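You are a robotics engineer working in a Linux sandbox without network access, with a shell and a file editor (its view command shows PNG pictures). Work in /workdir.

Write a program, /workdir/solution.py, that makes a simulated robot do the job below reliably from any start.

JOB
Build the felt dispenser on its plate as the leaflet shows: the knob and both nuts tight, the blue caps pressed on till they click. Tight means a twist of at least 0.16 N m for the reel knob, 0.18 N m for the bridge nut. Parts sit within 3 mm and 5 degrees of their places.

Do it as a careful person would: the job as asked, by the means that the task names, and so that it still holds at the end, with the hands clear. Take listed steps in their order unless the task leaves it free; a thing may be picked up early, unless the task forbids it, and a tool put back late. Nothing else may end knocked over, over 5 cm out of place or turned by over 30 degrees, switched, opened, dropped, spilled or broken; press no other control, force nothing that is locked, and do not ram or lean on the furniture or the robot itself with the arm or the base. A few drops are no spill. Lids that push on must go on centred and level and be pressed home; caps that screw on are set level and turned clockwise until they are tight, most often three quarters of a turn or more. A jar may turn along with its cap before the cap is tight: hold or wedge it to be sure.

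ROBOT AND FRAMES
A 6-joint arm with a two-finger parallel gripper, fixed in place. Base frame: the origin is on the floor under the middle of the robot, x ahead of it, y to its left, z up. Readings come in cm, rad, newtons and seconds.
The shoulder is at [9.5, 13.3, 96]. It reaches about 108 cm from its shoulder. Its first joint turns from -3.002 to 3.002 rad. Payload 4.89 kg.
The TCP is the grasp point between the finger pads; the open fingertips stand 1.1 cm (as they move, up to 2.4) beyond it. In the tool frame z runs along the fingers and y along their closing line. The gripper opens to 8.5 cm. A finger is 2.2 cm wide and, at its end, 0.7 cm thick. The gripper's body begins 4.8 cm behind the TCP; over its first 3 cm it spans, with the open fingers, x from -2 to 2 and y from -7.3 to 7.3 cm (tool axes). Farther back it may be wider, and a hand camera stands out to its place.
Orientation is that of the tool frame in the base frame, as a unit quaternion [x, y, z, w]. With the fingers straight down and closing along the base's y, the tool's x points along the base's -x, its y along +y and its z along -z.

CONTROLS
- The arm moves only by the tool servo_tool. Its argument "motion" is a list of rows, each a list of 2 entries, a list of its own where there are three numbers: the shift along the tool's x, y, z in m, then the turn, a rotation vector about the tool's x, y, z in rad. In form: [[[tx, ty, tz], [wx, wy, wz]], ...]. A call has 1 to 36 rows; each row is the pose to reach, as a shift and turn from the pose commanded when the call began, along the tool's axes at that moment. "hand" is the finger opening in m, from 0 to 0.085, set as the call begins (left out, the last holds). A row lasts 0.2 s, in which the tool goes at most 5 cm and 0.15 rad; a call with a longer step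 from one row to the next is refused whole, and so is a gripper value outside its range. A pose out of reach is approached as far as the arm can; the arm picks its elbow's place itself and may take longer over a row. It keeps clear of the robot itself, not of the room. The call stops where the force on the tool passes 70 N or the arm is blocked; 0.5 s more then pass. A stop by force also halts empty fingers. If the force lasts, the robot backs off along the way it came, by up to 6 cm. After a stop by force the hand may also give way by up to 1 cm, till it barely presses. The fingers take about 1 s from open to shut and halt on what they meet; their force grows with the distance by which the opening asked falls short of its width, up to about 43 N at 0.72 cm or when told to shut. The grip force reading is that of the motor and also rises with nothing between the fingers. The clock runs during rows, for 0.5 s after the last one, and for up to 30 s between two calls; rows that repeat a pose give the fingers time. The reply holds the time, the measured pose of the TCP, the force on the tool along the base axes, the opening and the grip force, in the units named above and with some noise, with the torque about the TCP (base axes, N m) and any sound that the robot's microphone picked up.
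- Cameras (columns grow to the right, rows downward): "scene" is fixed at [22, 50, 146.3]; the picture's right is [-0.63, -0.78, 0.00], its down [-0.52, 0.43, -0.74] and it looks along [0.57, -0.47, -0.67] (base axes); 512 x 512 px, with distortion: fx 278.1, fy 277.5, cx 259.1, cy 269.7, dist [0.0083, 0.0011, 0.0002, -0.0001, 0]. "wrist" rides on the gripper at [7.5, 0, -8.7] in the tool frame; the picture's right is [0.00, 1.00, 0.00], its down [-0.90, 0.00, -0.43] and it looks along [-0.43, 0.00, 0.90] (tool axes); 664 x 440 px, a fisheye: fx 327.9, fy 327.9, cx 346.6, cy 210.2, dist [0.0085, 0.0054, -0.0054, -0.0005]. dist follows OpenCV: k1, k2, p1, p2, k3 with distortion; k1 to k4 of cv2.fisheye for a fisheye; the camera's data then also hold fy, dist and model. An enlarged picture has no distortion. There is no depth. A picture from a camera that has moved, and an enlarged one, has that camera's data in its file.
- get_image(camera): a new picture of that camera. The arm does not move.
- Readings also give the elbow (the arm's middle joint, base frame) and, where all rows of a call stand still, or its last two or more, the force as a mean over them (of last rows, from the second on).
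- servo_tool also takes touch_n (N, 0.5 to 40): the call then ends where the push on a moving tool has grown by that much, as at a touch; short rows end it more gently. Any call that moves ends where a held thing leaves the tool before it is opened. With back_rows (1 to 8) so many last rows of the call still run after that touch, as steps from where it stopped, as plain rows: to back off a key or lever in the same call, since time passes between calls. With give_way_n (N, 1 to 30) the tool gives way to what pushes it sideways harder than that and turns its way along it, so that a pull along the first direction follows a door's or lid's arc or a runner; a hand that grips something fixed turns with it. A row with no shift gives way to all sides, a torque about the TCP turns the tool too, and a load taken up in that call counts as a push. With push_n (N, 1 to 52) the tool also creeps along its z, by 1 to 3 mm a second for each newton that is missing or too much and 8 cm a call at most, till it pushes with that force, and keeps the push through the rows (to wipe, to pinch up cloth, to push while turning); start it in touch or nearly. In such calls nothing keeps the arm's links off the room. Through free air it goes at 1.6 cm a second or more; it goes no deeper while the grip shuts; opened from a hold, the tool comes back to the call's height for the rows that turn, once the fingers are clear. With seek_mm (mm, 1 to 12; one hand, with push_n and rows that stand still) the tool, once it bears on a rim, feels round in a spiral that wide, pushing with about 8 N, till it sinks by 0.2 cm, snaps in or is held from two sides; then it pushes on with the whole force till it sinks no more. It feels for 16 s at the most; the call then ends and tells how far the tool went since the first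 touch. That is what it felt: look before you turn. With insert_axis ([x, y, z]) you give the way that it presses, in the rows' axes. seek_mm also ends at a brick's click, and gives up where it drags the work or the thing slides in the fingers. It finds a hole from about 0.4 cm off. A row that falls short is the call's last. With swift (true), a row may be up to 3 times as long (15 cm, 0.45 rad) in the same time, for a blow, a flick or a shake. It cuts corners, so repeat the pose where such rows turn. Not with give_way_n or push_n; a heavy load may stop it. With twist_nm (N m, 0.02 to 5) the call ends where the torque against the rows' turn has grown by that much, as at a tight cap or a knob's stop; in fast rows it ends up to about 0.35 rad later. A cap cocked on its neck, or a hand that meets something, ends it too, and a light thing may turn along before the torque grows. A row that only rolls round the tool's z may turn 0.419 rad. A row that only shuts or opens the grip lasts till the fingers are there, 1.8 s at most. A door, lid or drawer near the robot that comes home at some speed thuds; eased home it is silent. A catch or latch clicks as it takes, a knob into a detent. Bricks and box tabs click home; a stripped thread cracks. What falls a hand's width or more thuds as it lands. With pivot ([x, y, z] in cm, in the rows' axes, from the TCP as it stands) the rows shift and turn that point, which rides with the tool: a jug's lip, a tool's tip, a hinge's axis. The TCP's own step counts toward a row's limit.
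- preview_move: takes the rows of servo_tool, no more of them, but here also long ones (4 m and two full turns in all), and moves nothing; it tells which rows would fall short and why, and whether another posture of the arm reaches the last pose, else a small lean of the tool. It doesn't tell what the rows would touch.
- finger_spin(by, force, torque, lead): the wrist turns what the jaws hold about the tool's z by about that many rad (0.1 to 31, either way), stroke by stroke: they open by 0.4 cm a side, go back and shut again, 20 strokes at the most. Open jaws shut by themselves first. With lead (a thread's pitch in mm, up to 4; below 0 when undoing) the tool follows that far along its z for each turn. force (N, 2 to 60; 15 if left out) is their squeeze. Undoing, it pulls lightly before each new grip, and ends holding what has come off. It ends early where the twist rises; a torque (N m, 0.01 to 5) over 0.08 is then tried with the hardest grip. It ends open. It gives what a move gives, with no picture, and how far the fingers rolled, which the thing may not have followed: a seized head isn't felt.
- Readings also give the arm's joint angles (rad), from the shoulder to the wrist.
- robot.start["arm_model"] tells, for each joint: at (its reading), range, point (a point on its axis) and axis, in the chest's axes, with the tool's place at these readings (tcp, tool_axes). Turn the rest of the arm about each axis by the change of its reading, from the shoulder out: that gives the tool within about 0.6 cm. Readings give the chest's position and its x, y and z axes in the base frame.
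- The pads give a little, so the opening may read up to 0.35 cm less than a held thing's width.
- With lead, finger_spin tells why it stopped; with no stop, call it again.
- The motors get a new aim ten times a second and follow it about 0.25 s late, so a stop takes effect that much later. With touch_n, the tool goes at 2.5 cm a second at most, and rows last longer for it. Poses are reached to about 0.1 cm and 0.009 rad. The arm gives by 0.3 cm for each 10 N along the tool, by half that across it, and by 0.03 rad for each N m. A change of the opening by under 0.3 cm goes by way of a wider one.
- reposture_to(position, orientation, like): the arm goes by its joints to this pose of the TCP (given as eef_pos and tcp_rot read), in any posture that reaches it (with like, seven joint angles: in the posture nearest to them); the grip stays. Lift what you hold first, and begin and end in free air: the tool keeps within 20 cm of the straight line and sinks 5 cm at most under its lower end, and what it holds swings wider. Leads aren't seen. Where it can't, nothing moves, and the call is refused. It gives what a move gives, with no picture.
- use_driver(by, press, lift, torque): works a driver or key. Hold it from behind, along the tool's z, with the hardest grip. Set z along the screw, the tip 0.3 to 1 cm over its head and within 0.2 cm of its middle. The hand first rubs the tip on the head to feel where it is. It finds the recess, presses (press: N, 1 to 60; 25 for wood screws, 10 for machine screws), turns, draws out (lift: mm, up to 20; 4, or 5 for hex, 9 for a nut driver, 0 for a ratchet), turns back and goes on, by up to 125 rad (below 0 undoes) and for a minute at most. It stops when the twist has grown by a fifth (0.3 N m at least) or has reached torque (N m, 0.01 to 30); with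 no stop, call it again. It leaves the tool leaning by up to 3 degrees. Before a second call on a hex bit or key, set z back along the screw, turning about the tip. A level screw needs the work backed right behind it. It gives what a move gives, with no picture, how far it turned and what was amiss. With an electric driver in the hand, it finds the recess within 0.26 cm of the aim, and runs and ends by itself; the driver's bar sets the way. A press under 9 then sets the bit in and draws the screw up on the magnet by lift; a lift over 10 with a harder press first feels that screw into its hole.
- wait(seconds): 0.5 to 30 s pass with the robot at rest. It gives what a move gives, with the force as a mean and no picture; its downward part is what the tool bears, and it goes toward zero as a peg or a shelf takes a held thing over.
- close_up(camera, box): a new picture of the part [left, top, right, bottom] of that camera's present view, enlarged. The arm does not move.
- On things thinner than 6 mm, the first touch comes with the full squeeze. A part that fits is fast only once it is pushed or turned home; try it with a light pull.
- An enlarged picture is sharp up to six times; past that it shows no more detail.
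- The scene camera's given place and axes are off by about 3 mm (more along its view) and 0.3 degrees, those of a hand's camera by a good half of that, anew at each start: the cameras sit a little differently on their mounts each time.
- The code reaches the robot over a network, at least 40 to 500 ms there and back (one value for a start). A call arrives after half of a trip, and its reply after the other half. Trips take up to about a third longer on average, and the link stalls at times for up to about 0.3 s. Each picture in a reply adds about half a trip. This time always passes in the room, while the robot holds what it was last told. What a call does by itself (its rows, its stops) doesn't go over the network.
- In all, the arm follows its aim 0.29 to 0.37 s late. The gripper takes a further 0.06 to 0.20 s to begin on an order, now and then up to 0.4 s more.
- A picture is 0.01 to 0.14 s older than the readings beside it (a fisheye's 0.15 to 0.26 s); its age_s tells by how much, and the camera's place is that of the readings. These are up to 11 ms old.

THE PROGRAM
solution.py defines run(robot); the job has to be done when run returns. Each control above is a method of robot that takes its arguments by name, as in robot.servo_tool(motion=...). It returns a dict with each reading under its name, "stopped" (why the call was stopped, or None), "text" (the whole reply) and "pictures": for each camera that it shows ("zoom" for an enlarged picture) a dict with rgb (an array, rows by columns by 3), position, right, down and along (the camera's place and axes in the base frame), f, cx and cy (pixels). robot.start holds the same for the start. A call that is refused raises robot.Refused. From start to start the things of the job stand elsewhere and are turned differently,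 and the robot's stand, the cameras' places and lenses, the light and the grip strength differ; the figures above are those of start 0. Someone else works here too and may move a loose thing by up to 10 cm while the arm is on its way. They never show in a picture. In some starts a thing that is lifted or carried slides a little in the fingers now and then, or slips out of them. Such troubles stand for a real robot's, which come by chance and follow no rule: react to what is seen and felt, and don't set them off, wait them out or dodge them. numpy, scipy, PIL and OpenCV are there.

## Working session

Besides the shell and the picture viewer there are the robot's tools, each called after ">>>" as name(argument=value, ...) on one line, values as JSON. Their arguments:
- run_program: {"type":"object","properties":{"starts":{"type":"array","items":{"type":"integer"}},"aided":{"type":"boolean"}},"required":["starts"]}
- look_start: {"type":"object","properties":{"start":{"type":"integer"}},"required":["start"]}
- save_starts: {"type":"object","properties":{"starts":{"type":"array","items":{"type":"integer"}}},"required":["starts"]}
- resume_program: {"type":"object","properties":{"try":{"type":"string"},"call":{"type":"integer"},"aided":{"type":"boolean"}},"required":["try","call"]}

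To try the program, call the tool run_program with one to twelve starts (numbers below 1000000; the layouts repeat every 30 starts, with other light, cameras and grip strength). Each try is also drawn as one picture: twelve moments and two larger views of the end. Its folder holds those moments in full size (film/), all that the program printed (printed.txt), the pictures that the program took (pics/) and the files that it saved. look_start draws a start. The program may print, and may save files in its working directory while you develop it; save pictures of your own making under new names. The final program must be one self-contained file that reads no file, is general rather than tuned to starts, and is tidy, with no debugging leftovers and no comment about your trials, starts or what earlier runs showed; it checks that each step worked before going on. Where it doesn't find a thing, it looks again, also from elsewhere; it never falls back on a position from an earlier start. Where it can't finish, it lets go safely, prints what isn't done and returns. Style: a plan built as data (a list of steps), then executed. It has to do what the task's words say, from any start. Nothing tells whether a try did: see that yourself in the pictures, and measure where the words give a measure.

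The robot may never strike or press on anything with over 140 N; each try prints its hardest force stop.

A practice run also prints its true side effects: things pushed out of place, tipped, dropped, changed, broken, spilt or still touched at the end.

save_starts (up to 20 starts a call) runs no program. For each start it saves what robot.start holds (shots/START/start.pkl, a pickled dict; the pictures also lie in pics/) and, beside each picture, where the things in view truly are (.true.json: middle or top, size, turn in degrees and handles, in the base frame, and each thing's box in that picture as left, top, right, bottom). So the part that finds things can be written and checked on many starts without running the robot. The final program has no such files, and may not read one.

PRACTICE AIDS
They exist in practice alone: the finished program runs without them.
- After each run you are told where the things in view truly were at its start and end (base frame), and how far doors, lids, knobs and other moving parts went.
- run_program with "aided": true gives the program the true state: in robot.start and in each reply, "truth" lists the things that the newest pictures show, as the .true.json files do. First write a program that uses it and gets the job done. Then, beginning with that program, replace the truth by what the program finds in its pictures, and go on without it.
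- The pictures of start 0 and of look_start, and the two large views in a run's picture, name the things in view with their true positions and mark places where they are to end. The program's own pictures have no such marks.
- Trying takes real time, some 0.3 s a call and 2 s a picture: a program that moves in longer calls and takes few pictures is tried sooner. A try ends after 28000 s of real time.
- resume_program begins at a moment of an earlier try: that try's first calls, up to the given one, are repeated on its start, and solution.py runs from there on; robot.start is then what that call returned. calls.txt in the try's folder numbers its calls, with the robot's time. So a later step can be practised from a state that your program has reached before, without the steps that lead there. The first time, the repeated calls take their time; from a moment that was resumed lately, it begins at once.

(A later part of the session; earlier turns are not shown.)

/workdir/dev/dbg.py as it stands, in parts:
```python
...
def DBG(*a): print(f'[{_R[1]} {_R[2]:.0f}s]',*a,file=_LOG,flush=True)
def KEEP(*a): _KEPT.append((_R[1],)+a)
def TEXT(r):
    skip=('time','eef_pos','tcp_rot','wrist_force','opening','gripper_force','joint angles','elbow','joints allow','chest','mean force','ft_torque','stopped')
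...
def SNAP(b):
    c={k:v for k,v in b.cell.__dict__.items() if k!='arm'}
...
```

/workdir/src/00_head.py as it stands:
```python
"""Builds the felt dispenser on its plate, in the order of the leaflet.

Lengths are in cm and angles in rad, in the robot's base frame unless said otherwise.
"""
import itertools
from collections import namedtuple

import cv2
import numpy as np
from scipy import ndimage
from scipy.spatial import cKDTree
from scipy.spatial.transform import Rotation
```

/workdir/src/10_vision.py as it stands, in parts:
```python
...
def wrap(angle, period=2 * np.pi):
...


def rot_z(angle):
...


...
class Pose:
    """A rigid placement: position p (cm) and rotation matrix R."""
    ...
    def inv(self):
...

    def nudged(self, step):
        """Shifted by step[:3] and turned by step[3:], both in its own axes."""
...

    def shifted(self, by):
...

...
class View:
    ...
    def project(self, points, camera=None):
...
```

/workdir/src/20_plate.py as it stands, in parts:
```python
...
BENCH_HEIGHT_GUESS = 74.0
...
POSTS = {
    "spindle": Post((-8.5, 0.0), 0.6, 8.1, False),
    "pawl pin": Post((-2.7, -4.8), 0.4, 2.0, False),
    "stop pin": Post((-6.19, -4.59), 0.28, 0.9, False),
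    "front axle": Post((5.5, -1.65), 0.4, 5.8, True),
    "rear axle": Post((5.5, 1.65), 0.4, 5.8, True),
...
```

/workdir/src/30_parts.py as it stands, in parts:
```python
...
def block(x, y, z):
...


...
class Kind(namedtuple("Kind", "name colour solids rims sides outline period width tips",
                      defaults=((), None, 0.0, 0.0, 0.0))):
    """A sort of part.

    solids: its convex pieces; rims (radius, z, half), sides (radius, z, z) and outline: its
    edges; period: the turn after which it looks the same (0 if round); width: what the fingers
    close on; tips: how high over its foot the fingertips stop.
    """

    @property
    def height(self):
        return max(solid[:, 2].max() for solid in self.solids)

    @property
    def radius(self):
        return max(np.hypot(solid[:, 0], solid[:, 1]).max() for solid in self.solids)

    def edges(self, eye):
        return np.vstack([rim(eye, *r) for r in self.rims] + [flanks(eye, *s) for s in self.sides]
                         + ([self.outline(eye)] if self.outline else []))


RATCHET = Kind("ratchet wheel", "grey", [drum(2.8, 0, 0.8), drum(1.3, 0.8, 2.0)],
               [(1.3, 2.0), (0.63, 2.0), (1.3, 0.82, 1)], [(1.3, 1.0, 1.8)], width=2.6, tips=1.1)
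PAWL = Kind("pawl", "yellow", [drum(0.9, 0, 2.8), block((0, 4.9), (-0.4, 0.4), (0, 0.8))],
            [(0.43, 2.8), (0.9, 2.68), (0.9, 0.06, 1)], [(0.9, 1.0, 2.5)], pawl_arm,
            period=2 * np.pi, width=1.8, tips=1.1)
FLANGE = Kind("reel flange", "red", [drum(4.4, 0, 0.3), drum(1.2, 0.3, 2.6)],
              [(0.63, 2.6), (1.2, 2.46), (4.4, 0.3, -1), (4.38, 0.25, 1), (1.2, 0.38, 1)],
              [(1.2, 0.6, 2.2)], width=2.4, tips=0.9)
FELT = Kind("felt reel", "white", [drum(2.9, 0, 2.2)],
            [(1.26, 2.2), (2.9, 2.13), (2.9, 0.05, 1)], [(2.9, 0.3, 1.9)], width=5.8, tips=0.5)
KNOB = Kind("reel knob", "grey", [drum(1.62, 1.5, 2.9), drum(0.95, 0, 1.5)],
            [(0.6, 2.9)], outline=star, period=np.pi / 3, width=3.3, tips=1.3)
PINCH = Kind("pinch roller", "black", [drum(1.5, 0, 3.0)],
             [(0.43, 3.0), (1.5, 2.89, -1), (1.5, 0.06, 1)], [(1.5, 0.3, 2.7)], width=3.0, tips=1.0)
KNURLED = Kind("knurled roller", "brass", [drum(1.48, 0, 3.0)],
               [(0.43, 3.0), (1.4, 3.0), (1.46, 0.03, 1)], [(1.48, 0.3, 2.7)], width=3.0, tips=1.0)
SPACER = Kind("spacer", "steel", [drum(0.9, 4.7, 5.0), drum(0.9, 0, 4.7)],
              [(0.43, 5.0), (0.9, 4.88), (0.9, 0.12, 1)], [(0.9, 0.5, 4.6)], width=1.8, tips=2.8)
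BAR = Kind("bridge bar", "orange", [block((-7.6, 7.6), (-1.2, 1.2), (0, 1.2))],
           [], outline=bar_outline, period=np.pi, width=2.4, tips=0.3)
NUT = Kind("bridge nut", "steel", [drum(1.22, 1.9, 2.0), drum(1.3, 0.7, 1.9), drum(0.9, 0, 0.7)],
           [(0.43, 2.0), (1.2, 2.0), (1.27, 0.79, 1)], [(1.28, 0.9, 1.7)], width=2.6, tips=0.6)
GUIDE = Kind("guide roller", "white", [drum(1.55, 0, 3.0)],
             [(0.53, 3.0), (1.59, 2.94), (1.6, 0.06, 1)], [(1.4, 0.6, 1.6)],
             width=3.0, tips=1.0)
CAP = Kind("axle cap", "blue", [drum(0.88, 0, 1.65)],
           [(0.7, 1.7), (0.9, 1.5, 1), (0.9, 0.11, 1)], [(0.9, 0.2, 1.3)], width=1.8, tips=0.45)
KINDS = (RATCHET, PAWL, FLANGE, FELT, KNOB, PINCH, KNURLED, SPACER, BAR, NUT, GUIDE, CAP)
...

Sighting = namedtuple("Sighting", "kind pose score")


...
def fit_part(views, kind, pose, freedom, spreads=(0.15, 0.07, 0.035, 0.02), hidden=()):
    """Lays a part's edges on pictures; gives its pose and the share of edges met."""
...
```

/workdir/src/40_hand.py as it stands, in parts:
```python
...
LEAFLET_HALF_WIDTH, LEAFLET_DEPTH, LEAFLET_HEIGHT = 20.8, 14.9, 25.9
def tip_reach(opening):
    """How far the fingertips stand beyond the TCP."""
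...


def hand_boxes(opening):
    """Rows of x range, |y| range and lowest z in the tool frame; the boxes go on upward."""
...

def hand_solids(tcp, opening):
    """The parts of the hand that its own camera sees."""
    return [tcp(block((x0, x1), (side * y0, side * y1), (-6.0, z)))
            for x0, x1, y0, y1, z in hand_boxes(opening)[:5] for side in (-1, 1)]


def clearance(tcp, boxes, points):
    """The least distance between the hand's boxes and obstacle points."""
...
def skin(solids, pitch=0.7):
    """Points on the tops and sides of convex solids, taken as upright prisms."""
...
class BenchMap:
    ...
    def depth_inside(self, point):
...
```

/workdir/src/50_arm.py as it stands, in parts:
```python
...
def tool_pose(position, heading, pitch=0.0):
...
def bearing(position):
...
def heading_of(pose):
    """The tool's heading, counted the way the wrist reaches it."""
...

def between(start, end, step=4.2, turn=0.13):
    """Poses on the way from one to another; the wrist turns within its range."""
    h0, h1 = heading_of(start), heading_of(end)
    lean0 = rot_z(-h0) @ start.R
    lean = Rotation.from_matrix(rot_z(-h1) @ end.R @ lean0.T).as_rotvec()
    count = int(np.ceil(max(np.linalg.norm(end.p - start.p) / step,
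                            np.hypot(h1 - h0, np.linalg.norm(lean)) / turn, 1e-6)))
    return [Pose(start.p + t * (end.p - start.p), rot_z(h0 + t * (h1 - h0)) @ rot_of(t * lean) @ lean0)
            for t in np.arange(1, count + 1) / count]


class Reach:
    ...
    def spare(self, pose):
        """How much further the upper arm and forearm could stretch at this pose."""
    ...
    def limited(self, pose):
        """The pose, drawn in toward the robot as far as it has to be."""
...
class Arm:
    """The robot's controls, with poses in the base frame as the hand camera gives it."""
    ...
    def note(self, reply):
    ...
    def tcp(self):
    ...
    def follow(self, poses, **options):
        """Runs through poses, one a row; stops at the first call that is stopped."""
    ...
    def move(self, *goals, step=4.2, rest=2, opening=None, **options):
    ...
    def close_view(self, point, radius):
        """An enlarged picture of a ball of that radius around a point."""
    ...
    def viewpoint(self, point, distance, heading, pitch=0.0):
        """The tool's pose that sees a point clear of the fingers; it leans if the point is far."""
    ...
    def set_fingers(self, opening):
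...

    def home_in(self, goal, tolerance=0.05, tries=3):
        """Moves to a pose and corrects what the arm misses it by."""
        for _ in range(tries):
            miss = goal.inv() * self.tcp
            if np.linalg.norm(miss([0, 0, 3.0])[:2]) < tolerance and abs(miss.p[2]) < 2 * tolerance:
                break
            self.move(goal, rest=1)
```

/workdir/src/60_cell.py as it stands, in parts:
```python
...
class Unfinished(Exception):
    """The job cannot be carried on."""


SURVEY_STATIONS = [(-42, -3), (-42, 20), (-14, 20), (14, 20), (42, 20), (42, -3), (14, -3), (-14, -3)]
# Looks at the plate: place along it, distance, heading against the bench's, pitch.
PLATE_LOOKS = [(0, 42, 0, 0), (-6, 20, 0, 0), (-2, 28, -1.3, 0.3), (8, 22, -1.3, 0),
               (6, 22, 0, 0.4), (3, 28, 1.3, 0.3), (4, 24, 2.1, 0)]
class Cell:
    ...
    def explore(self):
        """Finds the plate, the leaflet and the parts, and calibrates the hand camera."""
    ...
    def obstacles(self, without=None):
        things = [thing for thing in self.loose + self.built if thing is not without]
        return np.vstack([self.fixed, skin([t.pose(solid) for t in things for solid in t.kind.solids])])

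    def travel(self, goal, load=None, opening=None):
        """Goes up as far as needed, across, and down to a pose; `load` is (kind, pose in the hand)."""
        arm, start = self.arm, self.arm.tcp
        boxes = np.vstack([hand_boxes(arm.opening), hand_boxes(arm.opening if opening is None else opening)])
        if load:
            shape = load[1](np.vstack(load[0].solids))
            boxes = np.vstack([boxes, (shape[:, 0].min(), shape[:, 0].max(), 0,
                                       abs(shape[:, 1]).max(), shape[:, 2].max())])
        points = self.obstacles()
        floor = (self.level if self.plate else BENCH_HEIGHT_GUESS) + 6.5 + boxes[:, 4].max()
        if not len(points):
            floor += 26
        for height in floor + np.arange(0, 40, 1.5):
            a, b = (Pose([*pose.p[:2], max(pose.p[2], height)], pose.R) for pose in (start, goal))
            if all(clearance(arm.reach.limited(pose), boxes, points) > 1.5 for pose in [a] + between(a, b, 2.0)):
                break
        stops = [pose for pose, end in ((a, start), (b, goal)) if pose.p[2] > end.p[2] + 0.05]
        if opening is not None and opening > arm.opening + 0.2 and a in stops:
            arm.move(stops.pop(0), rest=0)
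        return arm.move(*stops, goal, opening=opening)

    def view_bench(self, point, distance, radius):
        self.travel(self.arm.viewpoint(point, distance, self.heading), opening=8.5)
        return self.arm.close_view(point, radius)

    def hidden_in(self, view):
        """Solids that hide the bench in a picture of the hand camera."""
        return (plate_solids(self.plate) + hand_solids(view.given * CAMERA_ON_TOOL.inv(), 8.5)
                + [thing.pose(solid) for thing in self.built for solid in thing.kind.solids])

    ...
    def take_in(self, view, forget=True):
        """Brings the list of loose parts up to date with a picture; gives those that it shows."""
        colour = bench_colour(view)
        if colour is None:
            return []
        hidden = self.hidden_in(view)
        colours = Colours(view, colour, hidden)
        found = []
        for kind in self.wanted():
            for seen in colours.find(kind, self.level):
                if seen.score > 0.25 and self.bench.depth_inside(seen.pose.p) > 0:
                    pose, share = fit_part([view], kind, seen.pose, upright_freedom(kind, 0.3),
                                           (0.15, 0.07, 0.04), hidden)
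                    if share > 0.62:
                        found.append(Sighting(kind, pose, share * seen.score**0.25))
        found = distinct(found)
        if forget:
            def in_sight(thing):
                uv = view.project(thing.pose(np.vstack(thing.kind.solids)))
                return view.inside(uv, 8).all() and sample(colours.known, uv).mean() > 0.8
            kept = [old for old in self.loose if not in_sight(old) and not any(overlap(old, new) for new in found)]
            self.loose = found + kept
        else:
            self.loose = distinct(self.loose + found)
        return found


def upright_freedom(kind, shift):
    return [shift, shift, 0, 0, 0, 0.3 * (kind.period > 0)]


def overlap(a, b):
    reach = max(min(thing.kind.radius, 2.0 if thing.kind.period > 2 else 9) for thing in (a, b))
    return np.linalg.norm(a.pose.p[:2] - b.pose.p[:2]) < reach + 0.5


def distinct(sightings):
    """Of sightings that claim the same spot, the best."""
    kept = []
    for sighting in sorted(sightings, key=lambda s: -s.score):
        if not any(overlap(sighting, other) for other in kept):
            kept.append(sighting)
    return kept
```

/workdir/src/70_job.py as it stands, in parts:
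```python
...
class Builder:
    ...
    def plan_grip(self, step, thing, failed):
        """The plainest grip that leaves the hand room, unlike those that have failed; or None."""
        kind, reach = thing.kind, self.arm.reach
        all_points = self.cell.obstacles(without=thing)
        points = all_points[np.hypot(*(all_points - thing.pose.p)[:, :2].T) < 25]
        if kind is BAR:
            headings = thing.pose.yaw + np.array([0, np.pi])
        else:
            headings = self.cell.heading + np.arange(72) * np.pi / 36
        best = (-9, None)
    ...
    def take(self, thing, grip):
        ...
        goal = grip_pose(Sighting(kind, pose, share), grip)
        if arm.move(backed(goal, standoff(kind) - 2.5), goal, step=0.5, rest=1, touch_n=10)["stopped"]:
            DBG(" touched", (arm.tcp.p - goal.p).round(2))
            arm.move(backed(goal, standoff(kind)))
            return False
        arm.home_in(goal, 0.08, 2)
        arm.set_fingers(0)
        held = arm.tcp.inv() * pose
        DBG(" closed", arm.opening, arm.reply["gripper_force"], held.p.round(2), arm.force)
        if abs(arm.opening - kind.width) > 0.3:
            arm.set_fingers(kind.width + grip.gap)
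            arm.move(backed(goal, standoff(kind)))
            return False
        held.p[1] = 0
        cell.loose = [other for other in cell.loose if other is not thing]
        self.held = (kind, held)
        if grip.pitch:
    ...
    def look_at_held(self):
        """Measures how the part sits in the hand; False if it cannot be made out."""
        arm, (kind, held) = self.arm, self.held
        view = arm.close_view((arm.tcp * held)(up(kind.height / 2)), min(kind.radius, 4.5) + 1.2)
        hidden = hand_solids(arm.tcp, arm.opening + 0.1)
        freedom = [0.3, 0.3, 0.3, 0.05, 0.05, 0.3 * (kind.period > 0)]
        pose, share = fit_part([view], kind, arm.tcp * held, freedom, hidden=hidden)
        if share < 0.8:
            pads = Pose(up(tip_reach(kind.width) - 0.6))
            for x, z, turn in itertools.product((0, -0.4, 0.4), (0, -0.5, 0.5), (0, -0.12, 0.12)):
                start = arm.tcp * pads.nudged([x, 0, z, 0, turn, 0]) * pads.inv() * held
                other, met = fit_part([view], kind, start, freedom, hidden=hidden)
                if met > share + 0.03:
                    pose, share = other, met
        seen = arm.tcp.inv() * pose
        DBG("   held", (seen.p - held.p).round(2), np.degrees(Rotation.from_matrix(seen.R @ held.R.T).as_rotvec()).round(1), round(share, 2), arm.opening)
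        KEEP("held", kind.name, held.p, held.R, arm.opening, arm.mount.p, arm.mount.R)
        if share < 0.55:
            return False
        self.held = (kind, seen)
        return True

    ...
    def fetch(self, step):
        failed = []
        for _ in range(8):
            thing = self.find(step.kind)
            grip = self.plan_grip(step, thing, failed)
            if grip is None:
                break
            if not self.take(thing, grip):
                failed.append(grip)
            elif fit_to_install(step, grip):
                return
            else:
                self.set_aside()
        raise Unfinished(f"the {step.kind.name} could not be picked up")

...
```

View /workdir/pics/a.png

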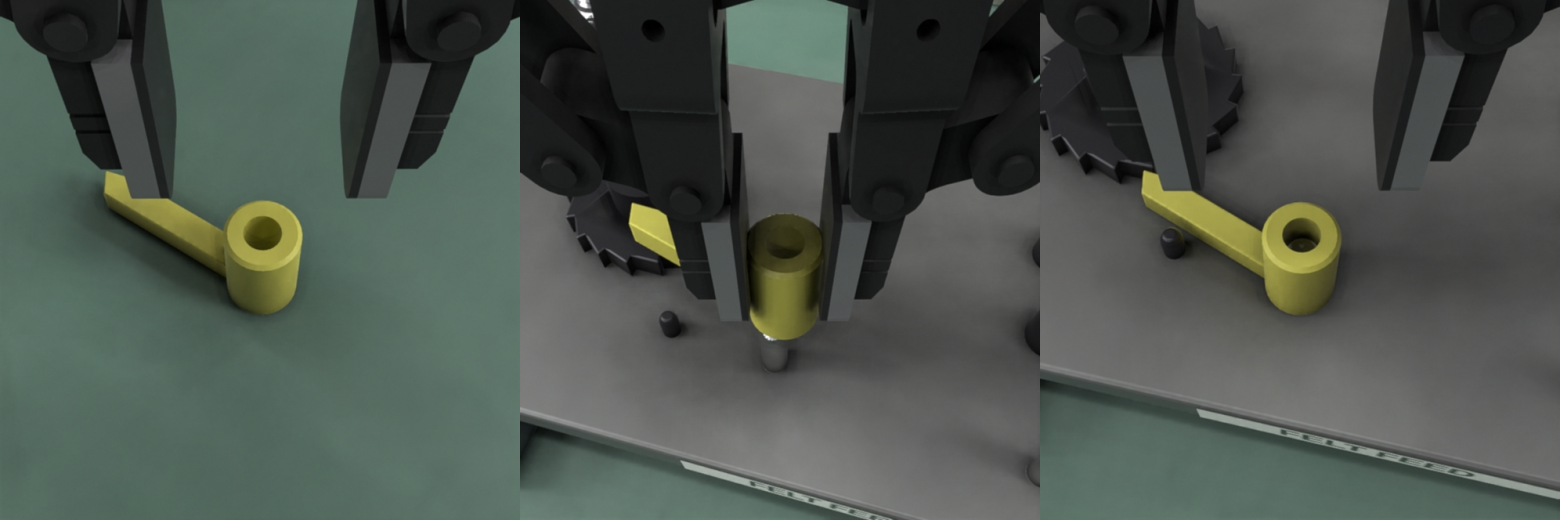

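```bash
cd /workdir && mkdir -p old && cp -r src old/src_014 && python3 - <<'EOF'
import re
p='/workdir/src/60_cell.py'; s=open(p).read()
a=s.index('    def travel(self'); b=s.index('    def view_bench(self')
s=s[:a]+'''    def route(self, goal, boxes, step, margin):
        """Poses that lead up, across and down to a goal, only as high as the things on the way demand."""
        start, reach, points = self.arm.tcp, self.arm.reach, self.obstacles()
        if len(points):
            floor = self.level + max([1.0] + [thing.kind.height for thing in self.loose]) + 0.8
        else:
            floor = BENCH_HEIGHT_GUESS + LEAFLET_HEIGHT + 6
        way, heights = [start] + between(start, goal, step / 2, 0.065), []
        for pose in way:
            lowest = (hand_corners(boxes) @ pose.R[2]).min()
            height = max(floor - lowest, min(start.p[2], goal.p[2]))
            while clearance(reach.limited(Pose([*pose.p[:2], height], pose.R)), boxes, points) < margin:
                height += 0.5
            heights.append(height)
        apart = abs(np.arange(len(way))[:, None] - np.arange(len(way)))
        heights = (np.array(heights) - np.maximum(apart - 2, 0) * 0.45 * step).max(1)
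        heights = np.maximum(heights, np.maximum(start.p[2] - apart[0] * 0.45 * step,
                                                 goal.p[2] - apart[-1] * 0.45 * step))
        way = [Pose([*pose.p[:2], height], pose.R) for pose, height in zip(way, heights)]
        rising = way[:1] * 2 if way[0].p[2] > start.p[2] + 0.1 else []
        sinking = [way[-1], goal] if way[-1].p[2] > goal.p[2] + 0.1 else []
        return rising, way[2:-1:2] + way[-1:] + sinking

    def travel(self, goal, load=None, opening=None):
        """Goes to a pose; `load` is the kind of the part held and its pose in the hand."""
        arm, step = self.arm, 3.0 if load else 4.2
        boxes = np.vstack([hand_boxes(arm.opening), hand_boxes(arm.opening if opening is None else opening)])
        if load:
            shape = load[1](np.vstack(load[0].solids))
            boxes = np.vstack([boxes, (shape[:, 0].min(), shape[:, 0].max(), 0,
                                       abs(shape[:, 1]).max(), shape[:, 2].max())])
        for margin in (1.2, 5.0):
            rising, across = self.route(goal, boxes, step, margin)
            if rising and opening is not None and opening > arm.opening + 0.2:
                arm.move(*rising, rest=0)
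                rising = []
            arm.move(*rising, *across, step=1.05 * step, opening=opening)
            if load and not arm.holds(load[0].width):
                raise Lost
            if not arm.reply["stopped"]:
                return
        raise Unfinished("the arm's way is blocked")

'''+s[b:]
s=s.replace('''    """The job cannot be carried on."""
''','''    """The job cannot be carried on."""


class Lost(Exception):
    """The part has left the fingers."""
''')
open(p,'w').write(s)

p='/workdir/src/40_hand.py'; s=open(p).read()
s=s.replace('''def hand_solids(tcp''','''def hand_corners(boxes):
    return np.vstack([block((x0, x1), (-y1, y1), (z,)) for x0, x1, _, y1, z in boxes])


def hand_solids(tcp''')
open(p,'w').write(s)

p='/workdir/src/50_arm.py'; s=open(p).read()
s=s.replace('''    def home_in(self''','''    def holds(self, width):
        return self.opening > width - 0.6 and "left the tool" not in (self.reply["stopped"] or "")

    def home_in(self''')
open(p,'w').write(s)
EOF
grep -h "left the tool" runs/01[34]*/dbg.txt | cut -c1-200 | head; sed -n 1,12p runs/016_start2/calls.txt
```

```text
[274 1081s]       ~ {} stopped in row 12: the held thing left the tool; the commanded pose is now the measured one | heard: thud, thud
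[274 1081s]  LOST at [-0.5  5.1 16.4] 0.0 stopped in row 12: the held thing left the tool; the commanded pose is now the measured one | heard: thud, thud
[246 1132s]       ~ {} stopped in row 13: the held thing left the tool; the commanded pose is now the measured one | heard: thud
[246 1132s]  LOST at [14.2  1.2 17.3] 0.02 stopped in row 13: the held thing left the tool; the commanded pose is now the measured one | heard: thud
1 5.4 s servo_tool
2 5.5 s close_up
3 7.8 s servo_tool
4 7.9 s close_up
5 10.4 s servo_tool
6 10.6 s close_up
7 13.1 s servo_tool
8 13.2 s close_up
9 15.7 s servo_tool
10 15.8 s close_up
11 18.2 s servo_tool
12 18.3 s close_up
```

```bash
cd /workdir && python3 - <<'EOF'
p='/workdir/src/60_cell.py'; s=open(p).read()
s=s.replace("def route(self, goal, boxes, step, margin):","def route(self, goal, boxes, step, extra):")
s=s.replace("boxes, points) < margin:","boxes, points) < 1.2:")
s=s.replace("            heights.append(height)\n","            heights.append(height + extra)\n")
s=s.replace("for margin in (1.2, 5.0):","for extra in (0, 8):").replace("self.route(goal, boxes, step, margin)","self.route(goal, boxes, step, extra)")
s=s.replace('''def upright_freedom(kind, shift):
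    return [shift, shift, 0, 0, 0, 0.3 * (kind.period > 0)]
''','''def resting_freedom(kind, pose):
    """How a part may shift and turn, in its own axes, while it rests as it does."""
    vertical = abs(pose.R[2]).round()
    return np.r_[0.3 * (1 - vertical), 0.3 * vertical * [1, 1, kind.period > 0]]
''')
s=s.replace("upright_freedom(kind, 0.3)","resting_freedom(kind, seen.pose)")
open(p,'w').write(s)
p='/workdir/src/30_parts.py'; s=open(p).read()
s=s.replace('''Sighting = namedtuple("Sighting", "kind pose score")
''','''class Sighting(namedtuple("Sighting", "kind pose score")):
    @property
    def upright(self):
        return self.pose.tilt < 0.5

    @property
    def middle(self):
        return self.pose([0, 0, self.kind.height / 2])

    @property
    def solids(self):
        return [self.pose(solid) for solid in self.kind.solids]
''')
open(p,'w').write(s)
p='/workdir/src/60_cell.py'; s=open(p).read()
s=s.replace("skin([t.pose(solid) for t in things for solid in t.kind.solids])","skin([solid for thing in things for solid in thing.solids])")
s=s.replace("[thing.pose(solid) for thing in self.built for solid in thing.kind.solids]","[solid for thing in self.built for solid in thing.solids]")
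s=s.replace("view.project(thing.pose(np.vstack(thing.kind.solids)))","view.project(np.vstack(thing.solids))")
open(p,'w').write(s)
EOF
rm src/70_job.py
cat > src/70_plan.py <<'EOF'
# --------------------------------------------------------------------------
# The plan
# --------------------------------------------------------------------------

# panel: of the leaflet; place: on the plate; seat: height of the part's foot there; entry: height
# at which it meets its post; turn: its direction on the plate; finish: what makes it fast;
# torque: the twist (N m) that it is screwed to.
Step = namedtuple("Step", "panel kind place seat entry turn finish torque", defaults=(None, None, None))


def onto(panel, kind, post, seat, **more):
    return Step(panel, kind, POSTS[post].at, seat, POSTS[post].height, **more)


PLAN = [
    onto(2, RATCHET, "spindle", 0.0),
    onto(3, PAWL, "pawl pin", 0.0, turn=np.radians(162.8)),
    onto(4, FLANGE, "spindle", 2.0),
    onto(5, FELT, "spindle", 2.3),
    onto(6, FLANGE, "spindle", 4.6),
    onto(7, KNOB, "spindle", 7.2, finish="screw", torque=0.235),
    onto(8, PINCH, "front axle", 1.9),
    onto(8, KNURLED, "rear axle", 1.9),
    onto(9, SPACER, "rear stud", 0.0),
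    onto(9, SPACER, "front stud", 0.0),
    Step(10, BAR, (5.5, 0.0), 5.0, POSTS["rear stud"].height, turn=np.pi / 2),
    onto(11, NUT, "rear stud", 6.2, finish="screw", torque=0.245),
    onto(11, NUT, "front stud", 6.2, finish="screw", torque=0.245),
    onto(12, GUIDE, "rear guide axle", 1.9),
    onto(12, GUIDE, "right guide axle", 1.9),
    onto(13, CAP, "rear guide axle", 5.0, finish="press"),
    onto(13, CAP, "right guide axle", 5.0, finish="press"),
]


# --------------------------------------------------------------------------
# Grips
# --------------------------------------------------------------------------

WRIST_RANGE = 2.6
FINGER_GAP = 1.2
# A part that is not upright is taken at one of these pitches and set down at the other.
TURNING_PITCHES = (0.6, 0.6 - np.pi / 2)

# heading, pitch: of the tool; along, rise: of the pads from their usual place; gap: how much wider
# than the part the fingers stand.
Grip = namedtuple("Grip", "heading pitch along rise gap", defaults=(0.0, 0.0, 0.0, FINGER_GAP))


def up(height):
    return np.array([0, 0, height], float)


def backed(pose, distance):
    """The tool's pose, drawn back along the fingers."""
    return pose.nudged([0, 0, -distance, 0, 0, 0])


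def standoff(kind):
    return kind.height - kind.tips + 3.5


def grip_pose(thing, grip):
    """The tool's pose for taking hold of a part."""
    kind = thing.kind
    if not thing.upright:
        return turning_grip_pose(thing, grip)
    pad = thing.pose.p + rot_z(grip.heading) @ [grip.along, 0, kind.tips + grip.rise + 0.6 + 0.6 * abs(grip.pitch)]
    return backed(tool_pose(pad, grip.heading, grip.pitch), tip_reach(kind.width) - 0.6)


def turning_grip_pose(thing, grip):
    """A slanting grip whose fingertips clear the bench both now and after a quarter turn."""
    kind, shape = thing.kind, np.vstack(thing.solids)
    tips = backed(tool_pose(thing.pose(up((kind.tips + kind.height) / 2)), grip.heading, grip.pitch), -0.9)
    lean = rot_z(grip.heading) @ [-np.sign(grip.pitch), 0, 0]
    for way, pitch in ((up(1), grip.pitch), (lean, sum(TURNING_PITCHES) - grip.pitch)):
        margin = kind.tips - 0.15 if way @ thing.pose.R[:, 2] > 0.7 else 0.25
        lowest = (shape @ way).min() + margin + 1.1 * abs(np.sin(pitch))
        tips = tips.shifted(max(lowest - tips.p @ way, 0) * way)
    return backed(tips, tip_reach(kind.width))


def fit_to_install(step, grip):
    """Whether a part held so can go straight to its place."""
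    return not grip.pitch and abs(grip.along) <= 3 and not (step.finish and (grip.along or grip.rise))


def grip_choices(step, thing):
    """Ways to take a part: their costs, lowest first, the grips, and the headings that suit them."""
    kind, around = step.kind, np.arange(72) * np.pi / 36
    if not thing.upright:
        return list(turning_choices(thing, around))
    headings = thing.pose.yaw + (np.array([0, np.pi]) if kind is BAR else around)
    alongs = (0, -1.5, 1.5, -3, 3, -5.5, 5.5) if kind is BAR else (0, -0.5, 0.5)
    rises = {0, float(np.clip(kind.height - kind.tips - 1.0, 0, 0.8))}
    choices = []
    for way in itertools.product((0, 0.12, 0.24, 0.36, 0.48, 0.6, -0.12, -0.24), alongs, rises, (FINGER_GAP, 0.7)):
        grip = Grip(0.0, *way)
        cost = (0.2 * (not fit_to_install(step, grip)) + 0.4 * abs(grip.pitch) + 0.2 * grip.rise
                + 0.15 * abs(grip.along) / alongs[-1] + 0.3 * (FINGER_GAP - grip.gap))
        choices.append((cost, grip, headings))
    return sorted(choices, key=lambda choice: choice[0])


def turning_choices(thing, around):
    axis = thing.pose.R[:, 2]
    for cost, gap in ((0.0, 1.6), (0.2, 0.8)):
        for pitch in TURNING_PITCHES:
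            turns = around if axis[2] < -0.7 else np.array([0, np.pi] if thing.kind.reversible else [0])
            yield cost, Grip(0.0, pitch, gap=gap), bearing(-pitch * axis + 1e-9) + turns


def wrist_turn(pose):
    """How far the wrist is turned from the middle of its range, counterclockwise from above."""
    return heading_of(pose) - bearing(pose.p) + 0.2


def finger_room(kind, gap=FINGER_GAP):
    """The boxes that the hand fills from open to shut."""
    return np.vstack([hand_boxes(kind.width)[:4], hand_boxes(kind.width + gap)])


EOF
cat > src/80_handler.py <<'EOF'
# --------------------------------------------------------------------------
# Taking, carrying and laying down parts
# --------------------------------------------------------------------------

class Handler:
    def __init__(self, robot):
        self.robot = robot
        self.arm = Arm(robot)
        self.cell = Cell(self.arm)
        self.held = None  # the kind of the part in the hand, and its pose in the tool frame

    def seat_of(self, step):
        return self.cell.plate * Pose([*step.place, step.seat], rot_z(step.turn or 0.0))

    def best_placing(self, step, held, points):
        """The roomiest tool pose that seats a part held so, and its rating."""
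        seat, boxes = self.seat_of(step), finger_room(step.kind)
        boxes = boxes[boxes[:, 2] > 0] if step.kind is RATCHET else boxes
        least_turn = -0.5 if step.finish == "screw" else -WRIST_RANGE
        turns = np.arange(0, 2 * np.pi - 0.01, np.pi / 36 if step.turn is None else step.kind.period)
        poses = [seat.nudged([0, 0, 0, 0, 0, turn]) * held.inv() for turn in turns]
        rated = [(min(clearance(pose, boxes, points), 0.5)
                  - 0.1 * abs(wrap(heading_of(pose) - self.cell.heading)), pose)
                 for pose in poses if least_turn <= wrist_turn(pose) <= WRIST_RANGE]
        return max(rated, key=lambda r: r[0], default=(-9, None))

    def plan_grip(self, step, thing, failed):
        """The plainest grip that leaves the hand room, unlike those that have failed; or None."""
        kind, reach = thing.kind, self.arm.reach
        all_points = self.cell.obstacles(without=thing)
        points = all_points[np.hypot(*(all_points - thing.pose.p)[:, :2].T) < 30]
        best = (-9, None)
        for cost, way, headings in grip_choices(step, thing):
            if best[0] > 0.5 - cost:
                break
            boxes = finger_room(kind, way.gap)
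            for heading in headings:
                grip = way._replace(heading=heading)
                pose = grip_pose(thing, grip)
                rating = 0.6 - cost - 0.03 * abs(wrap(heading - bearing(pose.p)))
                rating -= sum(0.6 for old in failed if old.pitch == grip.pitch and abs(wrap(old.heading - heading)) < 0.3)
                if kind is KNOB and thing.upright:
                    rating += 0.04 * np.cos(6 * (heading - thing.pose.yaw)) - 0.04
                if (rating < best[0] or abs(wrist_turn(pose)) > (WRIST_RANGE if grip.pitch > -0.5 else 1.7)
                        or min(reach.spare(pose.shifted(up(z))) for z in (0, 3)) < 0):
                    continue
                room = clearance(pose, boxes, points)
                if grip.pitch and room > 0.1:
                    start = backed(pose, standoff(kind))
                    room = min([room] + [clearance(start.shifted(up(z)), boxes, points) for z in (2, 4, 6)])
                if room < 0.1:
                    continue
                rating += min(room - 0.6, 0)
                if kind is PAWL and rating > best[0] and fit_to_install(step, grip):
                    arm_in_sight = np.cos(heading - thing.pose.yaw) < -0.6
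                    rating += self.best_placing(step, pose.inv() * thing.pose, all_points)[0] - 0.6 + 0.25 * arm_in_sight
                if rating > best[0]:
                    best = (rating, grip)
        DBG("grip", kind.name, self.cell.frame.inv()(thing.pose.p)[:2].round(1), round(best[0], 2), best[1] and np.round(best[1], 2), "" if thing.upright else "TILT %.1f" % thing.pose.tilt)
        return best[1]

    def take(self, thing, grip):
        """Takes hold of a loose part; False if that did not work."""
        arm, cell, kind = self.arm, self.cell, thing.kind
        cell.travel(arm.reach.limited(backed(grip_pose(thing, grip), standoff(kind))), opening=kind.width + grip.gap)
        view = arm.close_view(thing.middle, max(kind.radius, kind.height / 2) + 1.2)
        pose, share = fit_part([view], kind, thing.pose, resting_freedom(kind, thing.pose),
                               hidden=hand_solids(arm.tcp, arm.opening))
        DBG(" near", (pose.p - thing.pose.p)[:2].round(2), round(share, 2))
        if share < 0.5:
            return False
        if kind is BAR or abs(pose.R[2, 2]) < 0.5:
            grip = grip._replace(heading=grip.heading + (pose * thing.pose.inv()).yaw)
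        goal = grip_pose(Sighting(kind, pose, share), grip)
        if not self.close_on(Sighting(kind, pose, share), goal):
            arm.set_fingers(kind.width + grip.gap)
            arm.move(backed(goal, standoff(kind)))
            return False
        cell.loose = [other for other in cell.loose if other is not thing]
        if grip.pitch:
            arm.move(backed(goal, standoff(kind)), rest=0)
            self.check_hold()
        return True

    def close_on(self, thing, goal):
        """Feels its way down to a grip and shuts the fingers; False if they meet something else."""
        arm, kind = self.arm, thing.kind
        if arm.move(backed(goal, standoff(kind) - 2.5), goal, step=0.5, rest=1, touch_n=10)["stopped"]:
            DBG(" touched", (arm.tcp.p - goal.p).round(2))
            return False
        arm.home_in(goal, 0.08, 2)
        arm.set_fingers(0)
        held = arm.tcp.inv() * thing.pose
        DBG(" closed", arm.opening, arm.reply["gripper_force"], held.p.round(2), arm.force)
        if abs(arm.opening - kind.width) > 0.3:
            return False
        held.p[1] = 0
        self.held = (kind, held)
        return True

    def check_hold(self):
        if not self.arm.holds(self.held[0].width):
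            raise Lost

    def look_at_held(self):
        """Measures how the part sits in the hand; False if it cannot be made out."""
        arm, (kind, held) = self.arm, self.held
        view = arm.close_view((arm.tcp * held)(up(kind.height / 2)), min(kind.radius, 4.5) + 1.2)
        hidden = hand_solids(arm.tcp, arm.opening + 0.1)
        freedom = [0.3, 0.3, 0.3, 0.05, 0.05, 0.3 * (kind.period > 0)]
        pose, share = fit_part([view], kind, arm.tcp * held, freedom, hidden=hidden)
        if share < 0.8:
            pads = Pose(up(tip_reach(kind.width) - 0.6))
            for x, z, turn in itertools.product((0, -0.4, 0.4), (0, -0.5, 0.5), (0, -0.12, 0.12)):
                start = arm.tcp * pads.nudged([x, 0, z, 0, turn, 0]) * pads.inv() * held
                other, met = fit_part([view], kind, start, freedom, hidden=hidden)
                if met > share + 0.03:
                    pose, share = other, met
        seen = arm.tcp.inv() * pose
        DBG("   held", (seen.p - held.p).round(2), np.degrees(Rotation.from_matrix(seen.R @ held.R.T).as_rotvec()).round(1), round(share, 2), arm.opening)
        if share < 0.55:
            return False
        self.held = (kind, seen)
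        return True

    def let_go(self):
        arm, kind = self.arm, self.held[0]
        self.held = None
        arm.set_fingers(kind.width + FINGER_GAP)
        arm.move(arm.tcp.shifted(up(standoff(kind))))

    def set_aside(self):
        """Puts the held part on a free spot of the bench; one that is not upright gets a quarter turn."""
        arm, cell, (kind, held) = self.arm, self.cell, self.held
        now = Sighting(kind, arm.tcp * held, 2.0)
        pitch, turn = pitch_of(arm.tcp), heading_of(arm.tcp) - bearing(now.pose.p)
        if not now.upright:
            pitch, turn = sum(TURNING_PITCHES) - pitch, 0.0
        points = cell.obstacles()
        spots = cell.bench.points[::4, ::4].reshape(-1, 3) * [1, 1, 0] + up(cell.level)
        room = np.minimum(cKDTree(points[:, :2]).query(spots[:, :2])[0],
                          [cell.bench.depth_inside(spot) - 4 for spot in spots])
        away = np.hypot(*(spots - arm.reach.base)[:, :2].T)
        rating = np.minimum(room - kind.radius, 5) - 0.05 * np.linalg.norm(spots - now.pose.p, axis=1)
        for spot in spots[np.argsort(-rating + 99 * ((away < 42) | (away > 84)))]:
            tool = tool_pose([0, 0, 0], bearing(spot) + turn, pitch)
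            part = now._replace(pose=tool * held)
            shift = spot - [*part.middle[:2], np.vstack(part.solids)[:, 2].min()]
            goal = tool.shifted(shift)
            if arm.reach.spare(goal.shifted(up(4))) > 0 and clearance(goal, finger_room(kind), points) > 1.0:
                break
        DBG(" aside", cell.frame.inv()(spot).round(1), round(pitch, 2))
        cell.travel(goal.shifted(up(1.5)), self.held)
        arm.move(goal.shifted(up(-1.0)), step=0.3, rest=0, touch_n=4)
        DBG(" laid", (arm.tcp.p - goal.p).round(2))
        self.let_go()
        cell.loose.append(now._replace(pose=part.pose.shifted(shift)))

    def fetch(self, step):
        """Ends with the step's part upright in the hand."""
        failed = []
        for _ in range(10):
            thing = self.cell.find(step.kind)
            grip = self.plan_grip(step, thing, failed)
            if grip is None:
                break
            if not self.take(thing, grip):
                failed.append(grip)
            elif fit_to_install(step, grip):
                return
            else:
                self.set_aside()
        raise Unfinished(f"the {step.kind.name} could not be picked up")


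EOF
cat > src/90_builder.py <<'EOF'
# --------------------------------------------------------------------------
# Building
# --------------------------------------------------------------------------

THREAD_PITCH_MM = 1.25
THREAD_LENGTH = 0.75
SEATED = 0.2


class Builder(Handler):
    def bring(self, step):
        """Brings the held part over its post; False if it sits too badly in the hand for that."""
        goal = self.best_placing(step, self.held[1], self.cell.obstacles())[1]
        if goal is None:
            return False
        above = up(step.entry - step.seat)
        self.cell.travel(goal.shifted(above + up(1.0)), self.held)
        if not self.look_at_held() or (goal * self.held[1]).tilt > (0.04 if step.finish else 0.06):
            return False
        goal = self.aim(step).shifted(above + up(0.4))
        self.arm.move(goal, rest=1)
        self.arm.home_in(goal, 0.07, 2)
        DBG(" hover", round(heading_of(goal) - self.cell.heading, 2), (self.arm.tcp.p - goal.p).round(2))
        self.check_hold()
        return True

    def aim(self, step):
        """The tool's pose, turned as little as may be from the present one, that seats the held part."""
        held, seat, tool = self.held[1], self.seat_of(step), self.arm.tcp
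        part = tool * held
        turn = wrap(part.yaw - seat.yaw, step.kind.period) if step.turn is not None else 0.0
        goal = tool_pose(tool.p, heading_of(tool) - turn)
        if (goal * held).tilt > 0.012:
            return Pose(seat.p, rot_z(part.yaw - turn)) * held.inv()
        return goal.shifted(seat.p - (goal * held).p)

    def lower(self, step):
        """Lowers the part over its post, feeling for the way where it is caught."""
        arm, goal = self.arm, self.aim(step)
        for spiral in (0, 2, 3, 4):
            if spiral:
                arm.follow([arm.tcp] * 10, push_n=10, seek_mm=spiral)
                DBG(" seek", (arm.tcp.p - goal.p).round(2), arm.force, TEXT(arm.reply))
            if not spiral or arm.tcp.p[2] - goal.p[2] > SEATED:
                arm.move(goal.shifted(up(-0.15)), step=0.35, rest=0, touch_n=14 if spiral else 10)
                DBG(" down", (arm.tcp.p - goal.p).round(2), arm.force, bool(arm.reply["stopped"]))
            self.check_hold()
            if SEATED < arm.tcp.p[2] - goal.p[2] < 1.0 and self.look_at_held():
                goal.p[2] = self.aim(step).p[2]
            if arm.tcp.p[2] - goal.p[2] < SEATED:
                return True
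        return False

    def press(self, step):
        """Sets a cap on its axle and pushes, ever harder, until it clicks."""
        arm = self.arm
        arm.heard = ""
        self.lower(step)
        for force in (20, 30, 42):
            if "snap" in arm.heard:
                break
            arm.follow([arm.tcp] * 8, push_n=force)
            DBG(" press", arm.force, TEXT(arm.reply))
            self.check_hold()
        return "snap" in arm.heard

    def start_thread(self, step):
        """Turns the part onto its thread under a light push, until it withstands a light pull."""
        arm, seat = self.arm, self.seat_of(step)

        def turned_by(angle):
            turns = np.linspace(0, angle, int(abs(angle) / 0.13) + 2)[1:]
            return [seat.nudged([0, 0, 0, 0, 0, turn]) * seat.inv() * arm.tcp for turn in turns]

        for _ in range(3):
            goal = self.aim(step)
            arm.move(goal, step=0.25, rest=0, touch_n=6)
            DBG(" touch", (arm.tcp.p - goal.p).round(2), arm.force)
            self.check_hold()
            angle = min(wrist_turn(arm.tcp) + WRIST_RANGE, 2.6)
            arm.follow(turned_by(-angle), push_n=6)
            DBG(" turn", round(angle, 2), round(arm.tcp.p[2] - goal.p[2], 2), arm.force, TEXT(arm.reply))
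            self.check_hold()
            low = arm.tcp
            arm.move(low.shifted(up(0.35)), step=0.2, rest=3)
            DBG(" pull", round(arm.tcp.p[2] - low.p[2], 2), arm.force)
            self.check_hold()
            if arm.force[2] < -3:
                arm.move(low, rest=1)
                return True
            arm.follow(turned_by(angle))
        return False

    def screw(self, step):
        """Screws a part down until it is tight."""
        arm, kind = self.arm, step.kind
        if not self.start_thread(step):
            return False
        arm.set_fingers(kind.width + FINGER_GAP)
        rolled = 2.0
        for _ in range(6):
            left = max(THREAD_LENGTH - rolled / (2 * np.pi) * THREAD_PITCH_MM / 10, 0)
            part = Sighting(kind, self.seat_of(step).shifted(up(left)), 1.0)
            arm.home_in(grip_pose(part, Grip(heading_of(arm.tcp))), 0.07, 2)
            reply = arm.note(self.robot.finger_spin(by=30, torque=step.torque, lead=THREAD_PITCH_MM, force=15))
            DBG(" spin", (arm.tcp.p - grip_pose(part, Grip(0)).p + up(left)).round(2), arm.opening, TEXT(reply))
            self.check_hold()
            rolled += reply["fingers rolled"]
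            if reply["stopped"]:
                felt = re.search(r"at about ([\d.]+) N m", reply["stopped"])
                if "torque asked for" in reply["stopped"] or felt and float(felt[1]) >= 0.88 * step.torque:
                    return True
        return False

    def inspect(self, step, from_here):
        """The step's part as it is seen on its post, or None."""
        arm, cell, kind, seat = self.arm, self.cell, step.kind, self.seat_of(step)
        middle = seat(up(kind.height / 2))
        rises = np.arange(0, step.entry - step.seat + 0.3, 0.4)
        turns = {KNOB.name: np.arange(4) * np.pi / 12, PAWL.name: (0, -0.15, 0.15)}.get(kind.name, (0,))
        best = Sighting(kind, seat, 0.0)
        for side in (None, 0.0, -1.2, 1.2)[not from_here:]:
            if side is not None:
                cell.travel(arm.viewpoint(middle, 22, cell.heading + side), opening=8.5)
            view = arm.close_view(middle, min(kind.radius, 5) + 1.2 + (side is not None) * rises[-1] / 3)
            hidden = hand_solids(arm.tcp, arm.opening)
            for rise, turn in itertools.product(rises, turns):
                pose, share = fit_part([view], kind, seat.nudged([0, 0, rise, 0, 0, turn]),
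                                       [0.04, 0.04, 0.3, 0, 0, 0.3 * (kind.period > 0)], hidden=hidden)
                if share > best.score and -SEATED - 0.1 < pose.p[2] - seat.p[2] < rise + 0.5:
                    best = Sighting(kind, pose, share)
                if best.score > 0.8:
                    break
            DBG(" check", (seat.inv() * best.pose).p.round(2), round(np.degrees(wrap(best.pose.yaw - seat.yaw)), 1), round(best.score, 2))
            if best.score > (0.55 if self.in_place(step, best) else 0.7):
                break
        return best if best.score > 0.55 else None

    def in_place(self, step, thing):
        miss = self.seat_of(step).inv() * thing.pose
        return miss.p[2] < SEATED + 0.05 and (step.turn is None or abs(wrap(miss.yaw, step.kind.period)) < 0.035)

    def retake(self, step, thing):
        """Takes hold again of a part that is on its post but not yet right."""
        kind, seat = step.kind, self.seat_of(step)
        held = grip_pose(Sighting(kind, seat, 1.0), Grip(seat.yaw + np.pi)).inv() * seat
        goal = self.best_placing(step, held, self.cell.obstacles())[1].shifted(up(thing.pose.p[2] - seat.p[2]))
        self.cell.built.append(thing)
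        self.cell.travel(backed(goal, standoff(kind)), opening=kind.width + FINGER_GAP)
        self.cell.built.pop()
        if self.close_on(thing, goal):
            return True
        self.arm.set_fingers(kind.width + FINGER_GAP)
        self.arm.move(backed(goal, standoff(kind)))
        return False

    def attempt(self, step, on_post):
        """One try at getting the step's part in place and fast; True if it felt so."""
        if on_post:
            if not self.retake(step, on_post):
                return False
        else:
            self.fetch(step)
            for _ in range(3):
                if self.bring(step):
                    break
                self.set_aside()
                self.fetch(step)
            else:
                raise Unfinished(f"the {step.kind.name} could not be held straight")
        done = {None: self.lower, "screw": self.screw, "press": self.press}[step.finish](step)
        DBG(" done", done)
        self.let_go()
        return done

    def carry_out(self, step):
        on_post = None
        for _ in range(6):
            try:
                done = self.attempt(step, on_post)
            except Lost:
                DBG(" LOST at", self.cell.frame.inv()(self.arm.tcp.p).round(1), self.arm.opening, TEXT(self.arm.reply))
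                done, self.held = False, None
                self.cell.look_for_dropped(step.kind)
            on_post = self.inspect(step, done)
            if on_post and self.in_place(step, on_post) and (done or not step.finish):
                self.cell.built.append(on_post._replace(pose=self.seat_of(step)))
                return
        raise Unfinished(f"the {step.kind.name} could not be put in its place")

    def withdraw(self):
        """Lays down what is still held, and lifts the hand clear."""
        arm = self.arm
        if self.held:
            try:
                entry = max(post.height for post in POSTS.values())
                arm.move(arm.tcp.shifted(up(entry)), step=0.5, touch_n=10)
                self.set_aside()
            except (Lost, Unfinished):
                arm.set_fingers(arm.opening + FINGER_GAP)
        arm.move(arm.tcp.shifted(up(12)))


def run(robot):
    builder = Builder(robot)
    try:
        builder.cell.explore()
        for step in PLAN:
            SNAP(builder)
            builder.carry_out(step)
        print("The felt dispenser is built.")
    except (Unfinished, robot.Refused) as reason:
        DBG("Unfinished", reason)
        left = PLAN[len(builder.cell.built):]
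        print(f"Stopped: {reason}. Not done:", ", ".join(f"{step.kind.name} (panel {step.panel})" for step in left))
    builder.withdraw()
EOF
python3 - <<'EOF'
p='/workdir/src/00_head.py'; s=open(p).read()
s=s.replace("import itertools\n","import itertools\nimport re\n"); open(p,'w').write(s)
p='/workdir/src/50_arm.py'; s=open(p).read()
s=s.replace('''def between(start''','''def pitch_of(pose):
    return float(np.arctan2(pose.R[:, 2] @ rot_z(heading_of(pose))[:, 0], -pose.R[2, 2]))


def between(start''')
open(p,'w').write(s)
p='/workdir/src/30_parts.py'; s=open(p).read()
s=s.replace('''    def edges(self, eye):''','''    @property
    def reversible(self):
        """Whether either end may be up."""
        return self.name.endswith(("roller", "spacer", "felt reel", "bar"))

    def edges(self, eye):''')
open(p,'w').write(s)
p='/workdir/src/60_cell.py'; s=open(p).read()
s=s.replace('''        return found


def resting''','''        return found

    def find(self, kind):
        """A fresh sighting of a loose part of this kind."""
        for _ in range(3):
            for old in sorted((s for s in self.loose if s.kind is kind), key=lambda s: -s.score):
                seen = [s for s in self.take_in(self.view_bench(old.middle, 32, 12.5)) if s.kind is kind]
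                if seen:
                    return min(seen, key=lambda s: np.linalg.norm(s.middle - old.middle))
            DBG("lost", kind.name)
            for at in SURVEY_STATIONS:
                if any(s.kind is kind for s in self.take_in(self.view_bench(self.frame([*at, 0]), 45, 19))):
                    break
            else:
                break
        raise Unfinished(f"no {kind.name} was found")

    def look_for_dropped(self, kind):
        self.take_in(self.view_bench(self.arm.tcp.p * [1, 1, 0] + up(self.level), 40, 18))


def resting''')
open(p,'w').write(s)
EOF
cat > dev/e2.py <<'EOF'

def run(robot):
    b=Builder(robot); arm,cell=b.arm,b.cell; cell.explore()
    rng=np.random.default_rng(int(robot.start['eef_pos'][0]*1000))
    def scene(): return robot.get_image(camera='scene').get('truth',[])
    for i,step in enumerate(PLAN):
        SNAP(b); kind=step.kind
        try:
            b.fetch(step)
            others=[np.array(t['centre']) for t in scene() if t['name']==kind.name and np.linalg.norm(np.array(t['centre'])-arm.tcp.p)>4.5]
            goal=b.best_placing(step,b.held[1],cell.obstacles())[1].shifted(up(step.entry-step.seat+1))
            shape=b.held[1](np.vstack(kind.solids))
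            boxes=np.vstack([hand_boxes(arm.opening),(shape[:,0].min(),shape[:,0].max(),0,abs(shape[:,1]).max(),shape[:,2].max())])
            r,a=cell.route(goal,boxes,3.0,0); way=r+a
            k=int(rng.integers(max(len(r),len(way)//3),len(way)))
            arm.move(*way[:k],step=3.15,rest=0)
            at=cell.plate.inv()((arm.tcp*b.held[1]).p)
            arm.move(*way[k:],step=3.15,opening=kind.width+0.8); b.held=None
            robot.wait(seconds=3)
            ts=[t for t in scene() if t['name']==kind.name and all(np.linalg.norm(np.array(t['centre'])-o)>0.7 for o in others)]
            if not ts: DBG('D',kind.name,at.round(1),'gone/unlisted',arm.heard[-30:]); continue
            t=ts[0]; c=np.array(t['centre']); q=cell.plate.inv()(c)
            DBG('D',kind.name,at.round(1),'->',q.round(1),'tilt',t.get('tilt'))
            if q[2]<-5: continue
            if t.get('tilt',0)>10 or q[2]>0:
                for turn,dist,rad in ((0,45,19),(0,32,12.5),(1.2,26,8),(-1.2,26,8)):
                    cell.travel(arm.viewpoint(c+np.r_[rng.normal(size=2)*rad/5,0],dist,cell.heading+turn),opening=8.5)
                    v=arm.close_view(c,rad); KEEP('fallen',kind.name,t)
                size=np.array(t['size']); R=np.eye(3)
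                cell.fixed=np.vstack([cell.fixed,skin([block(*[(c[j]-size[j]/2,c[j]+size[j]/2) for j in range(3)])])])
                if q[2]>0 and min(np.hypot(*(q[:2]-np.array(s.place))) for s in PLAN[i:])<4.5: continue
                continue
            cell.take_in(cell.view_bench(c,32,12.5))
            if step.finish=='screw' and i>5 and len(cell.built)<11: continue
            if all(any(np.allclose(s.pose.p,b.seat_of(o).p) for s in cell.built) for o in PLAN[:i] if o.place==step.place or (kind is BAR and o.kind is SPACER)):
                b.carry_out(step)
        except (Unfinished,Lost) as e:
            DBG('D skip',kind.name,repr(e)); b.held=None
Cell.wanted=lambda self: KINDS
EOF
dev/mk.sh dev/dbg.py && echo ok
```

```text
ok
```

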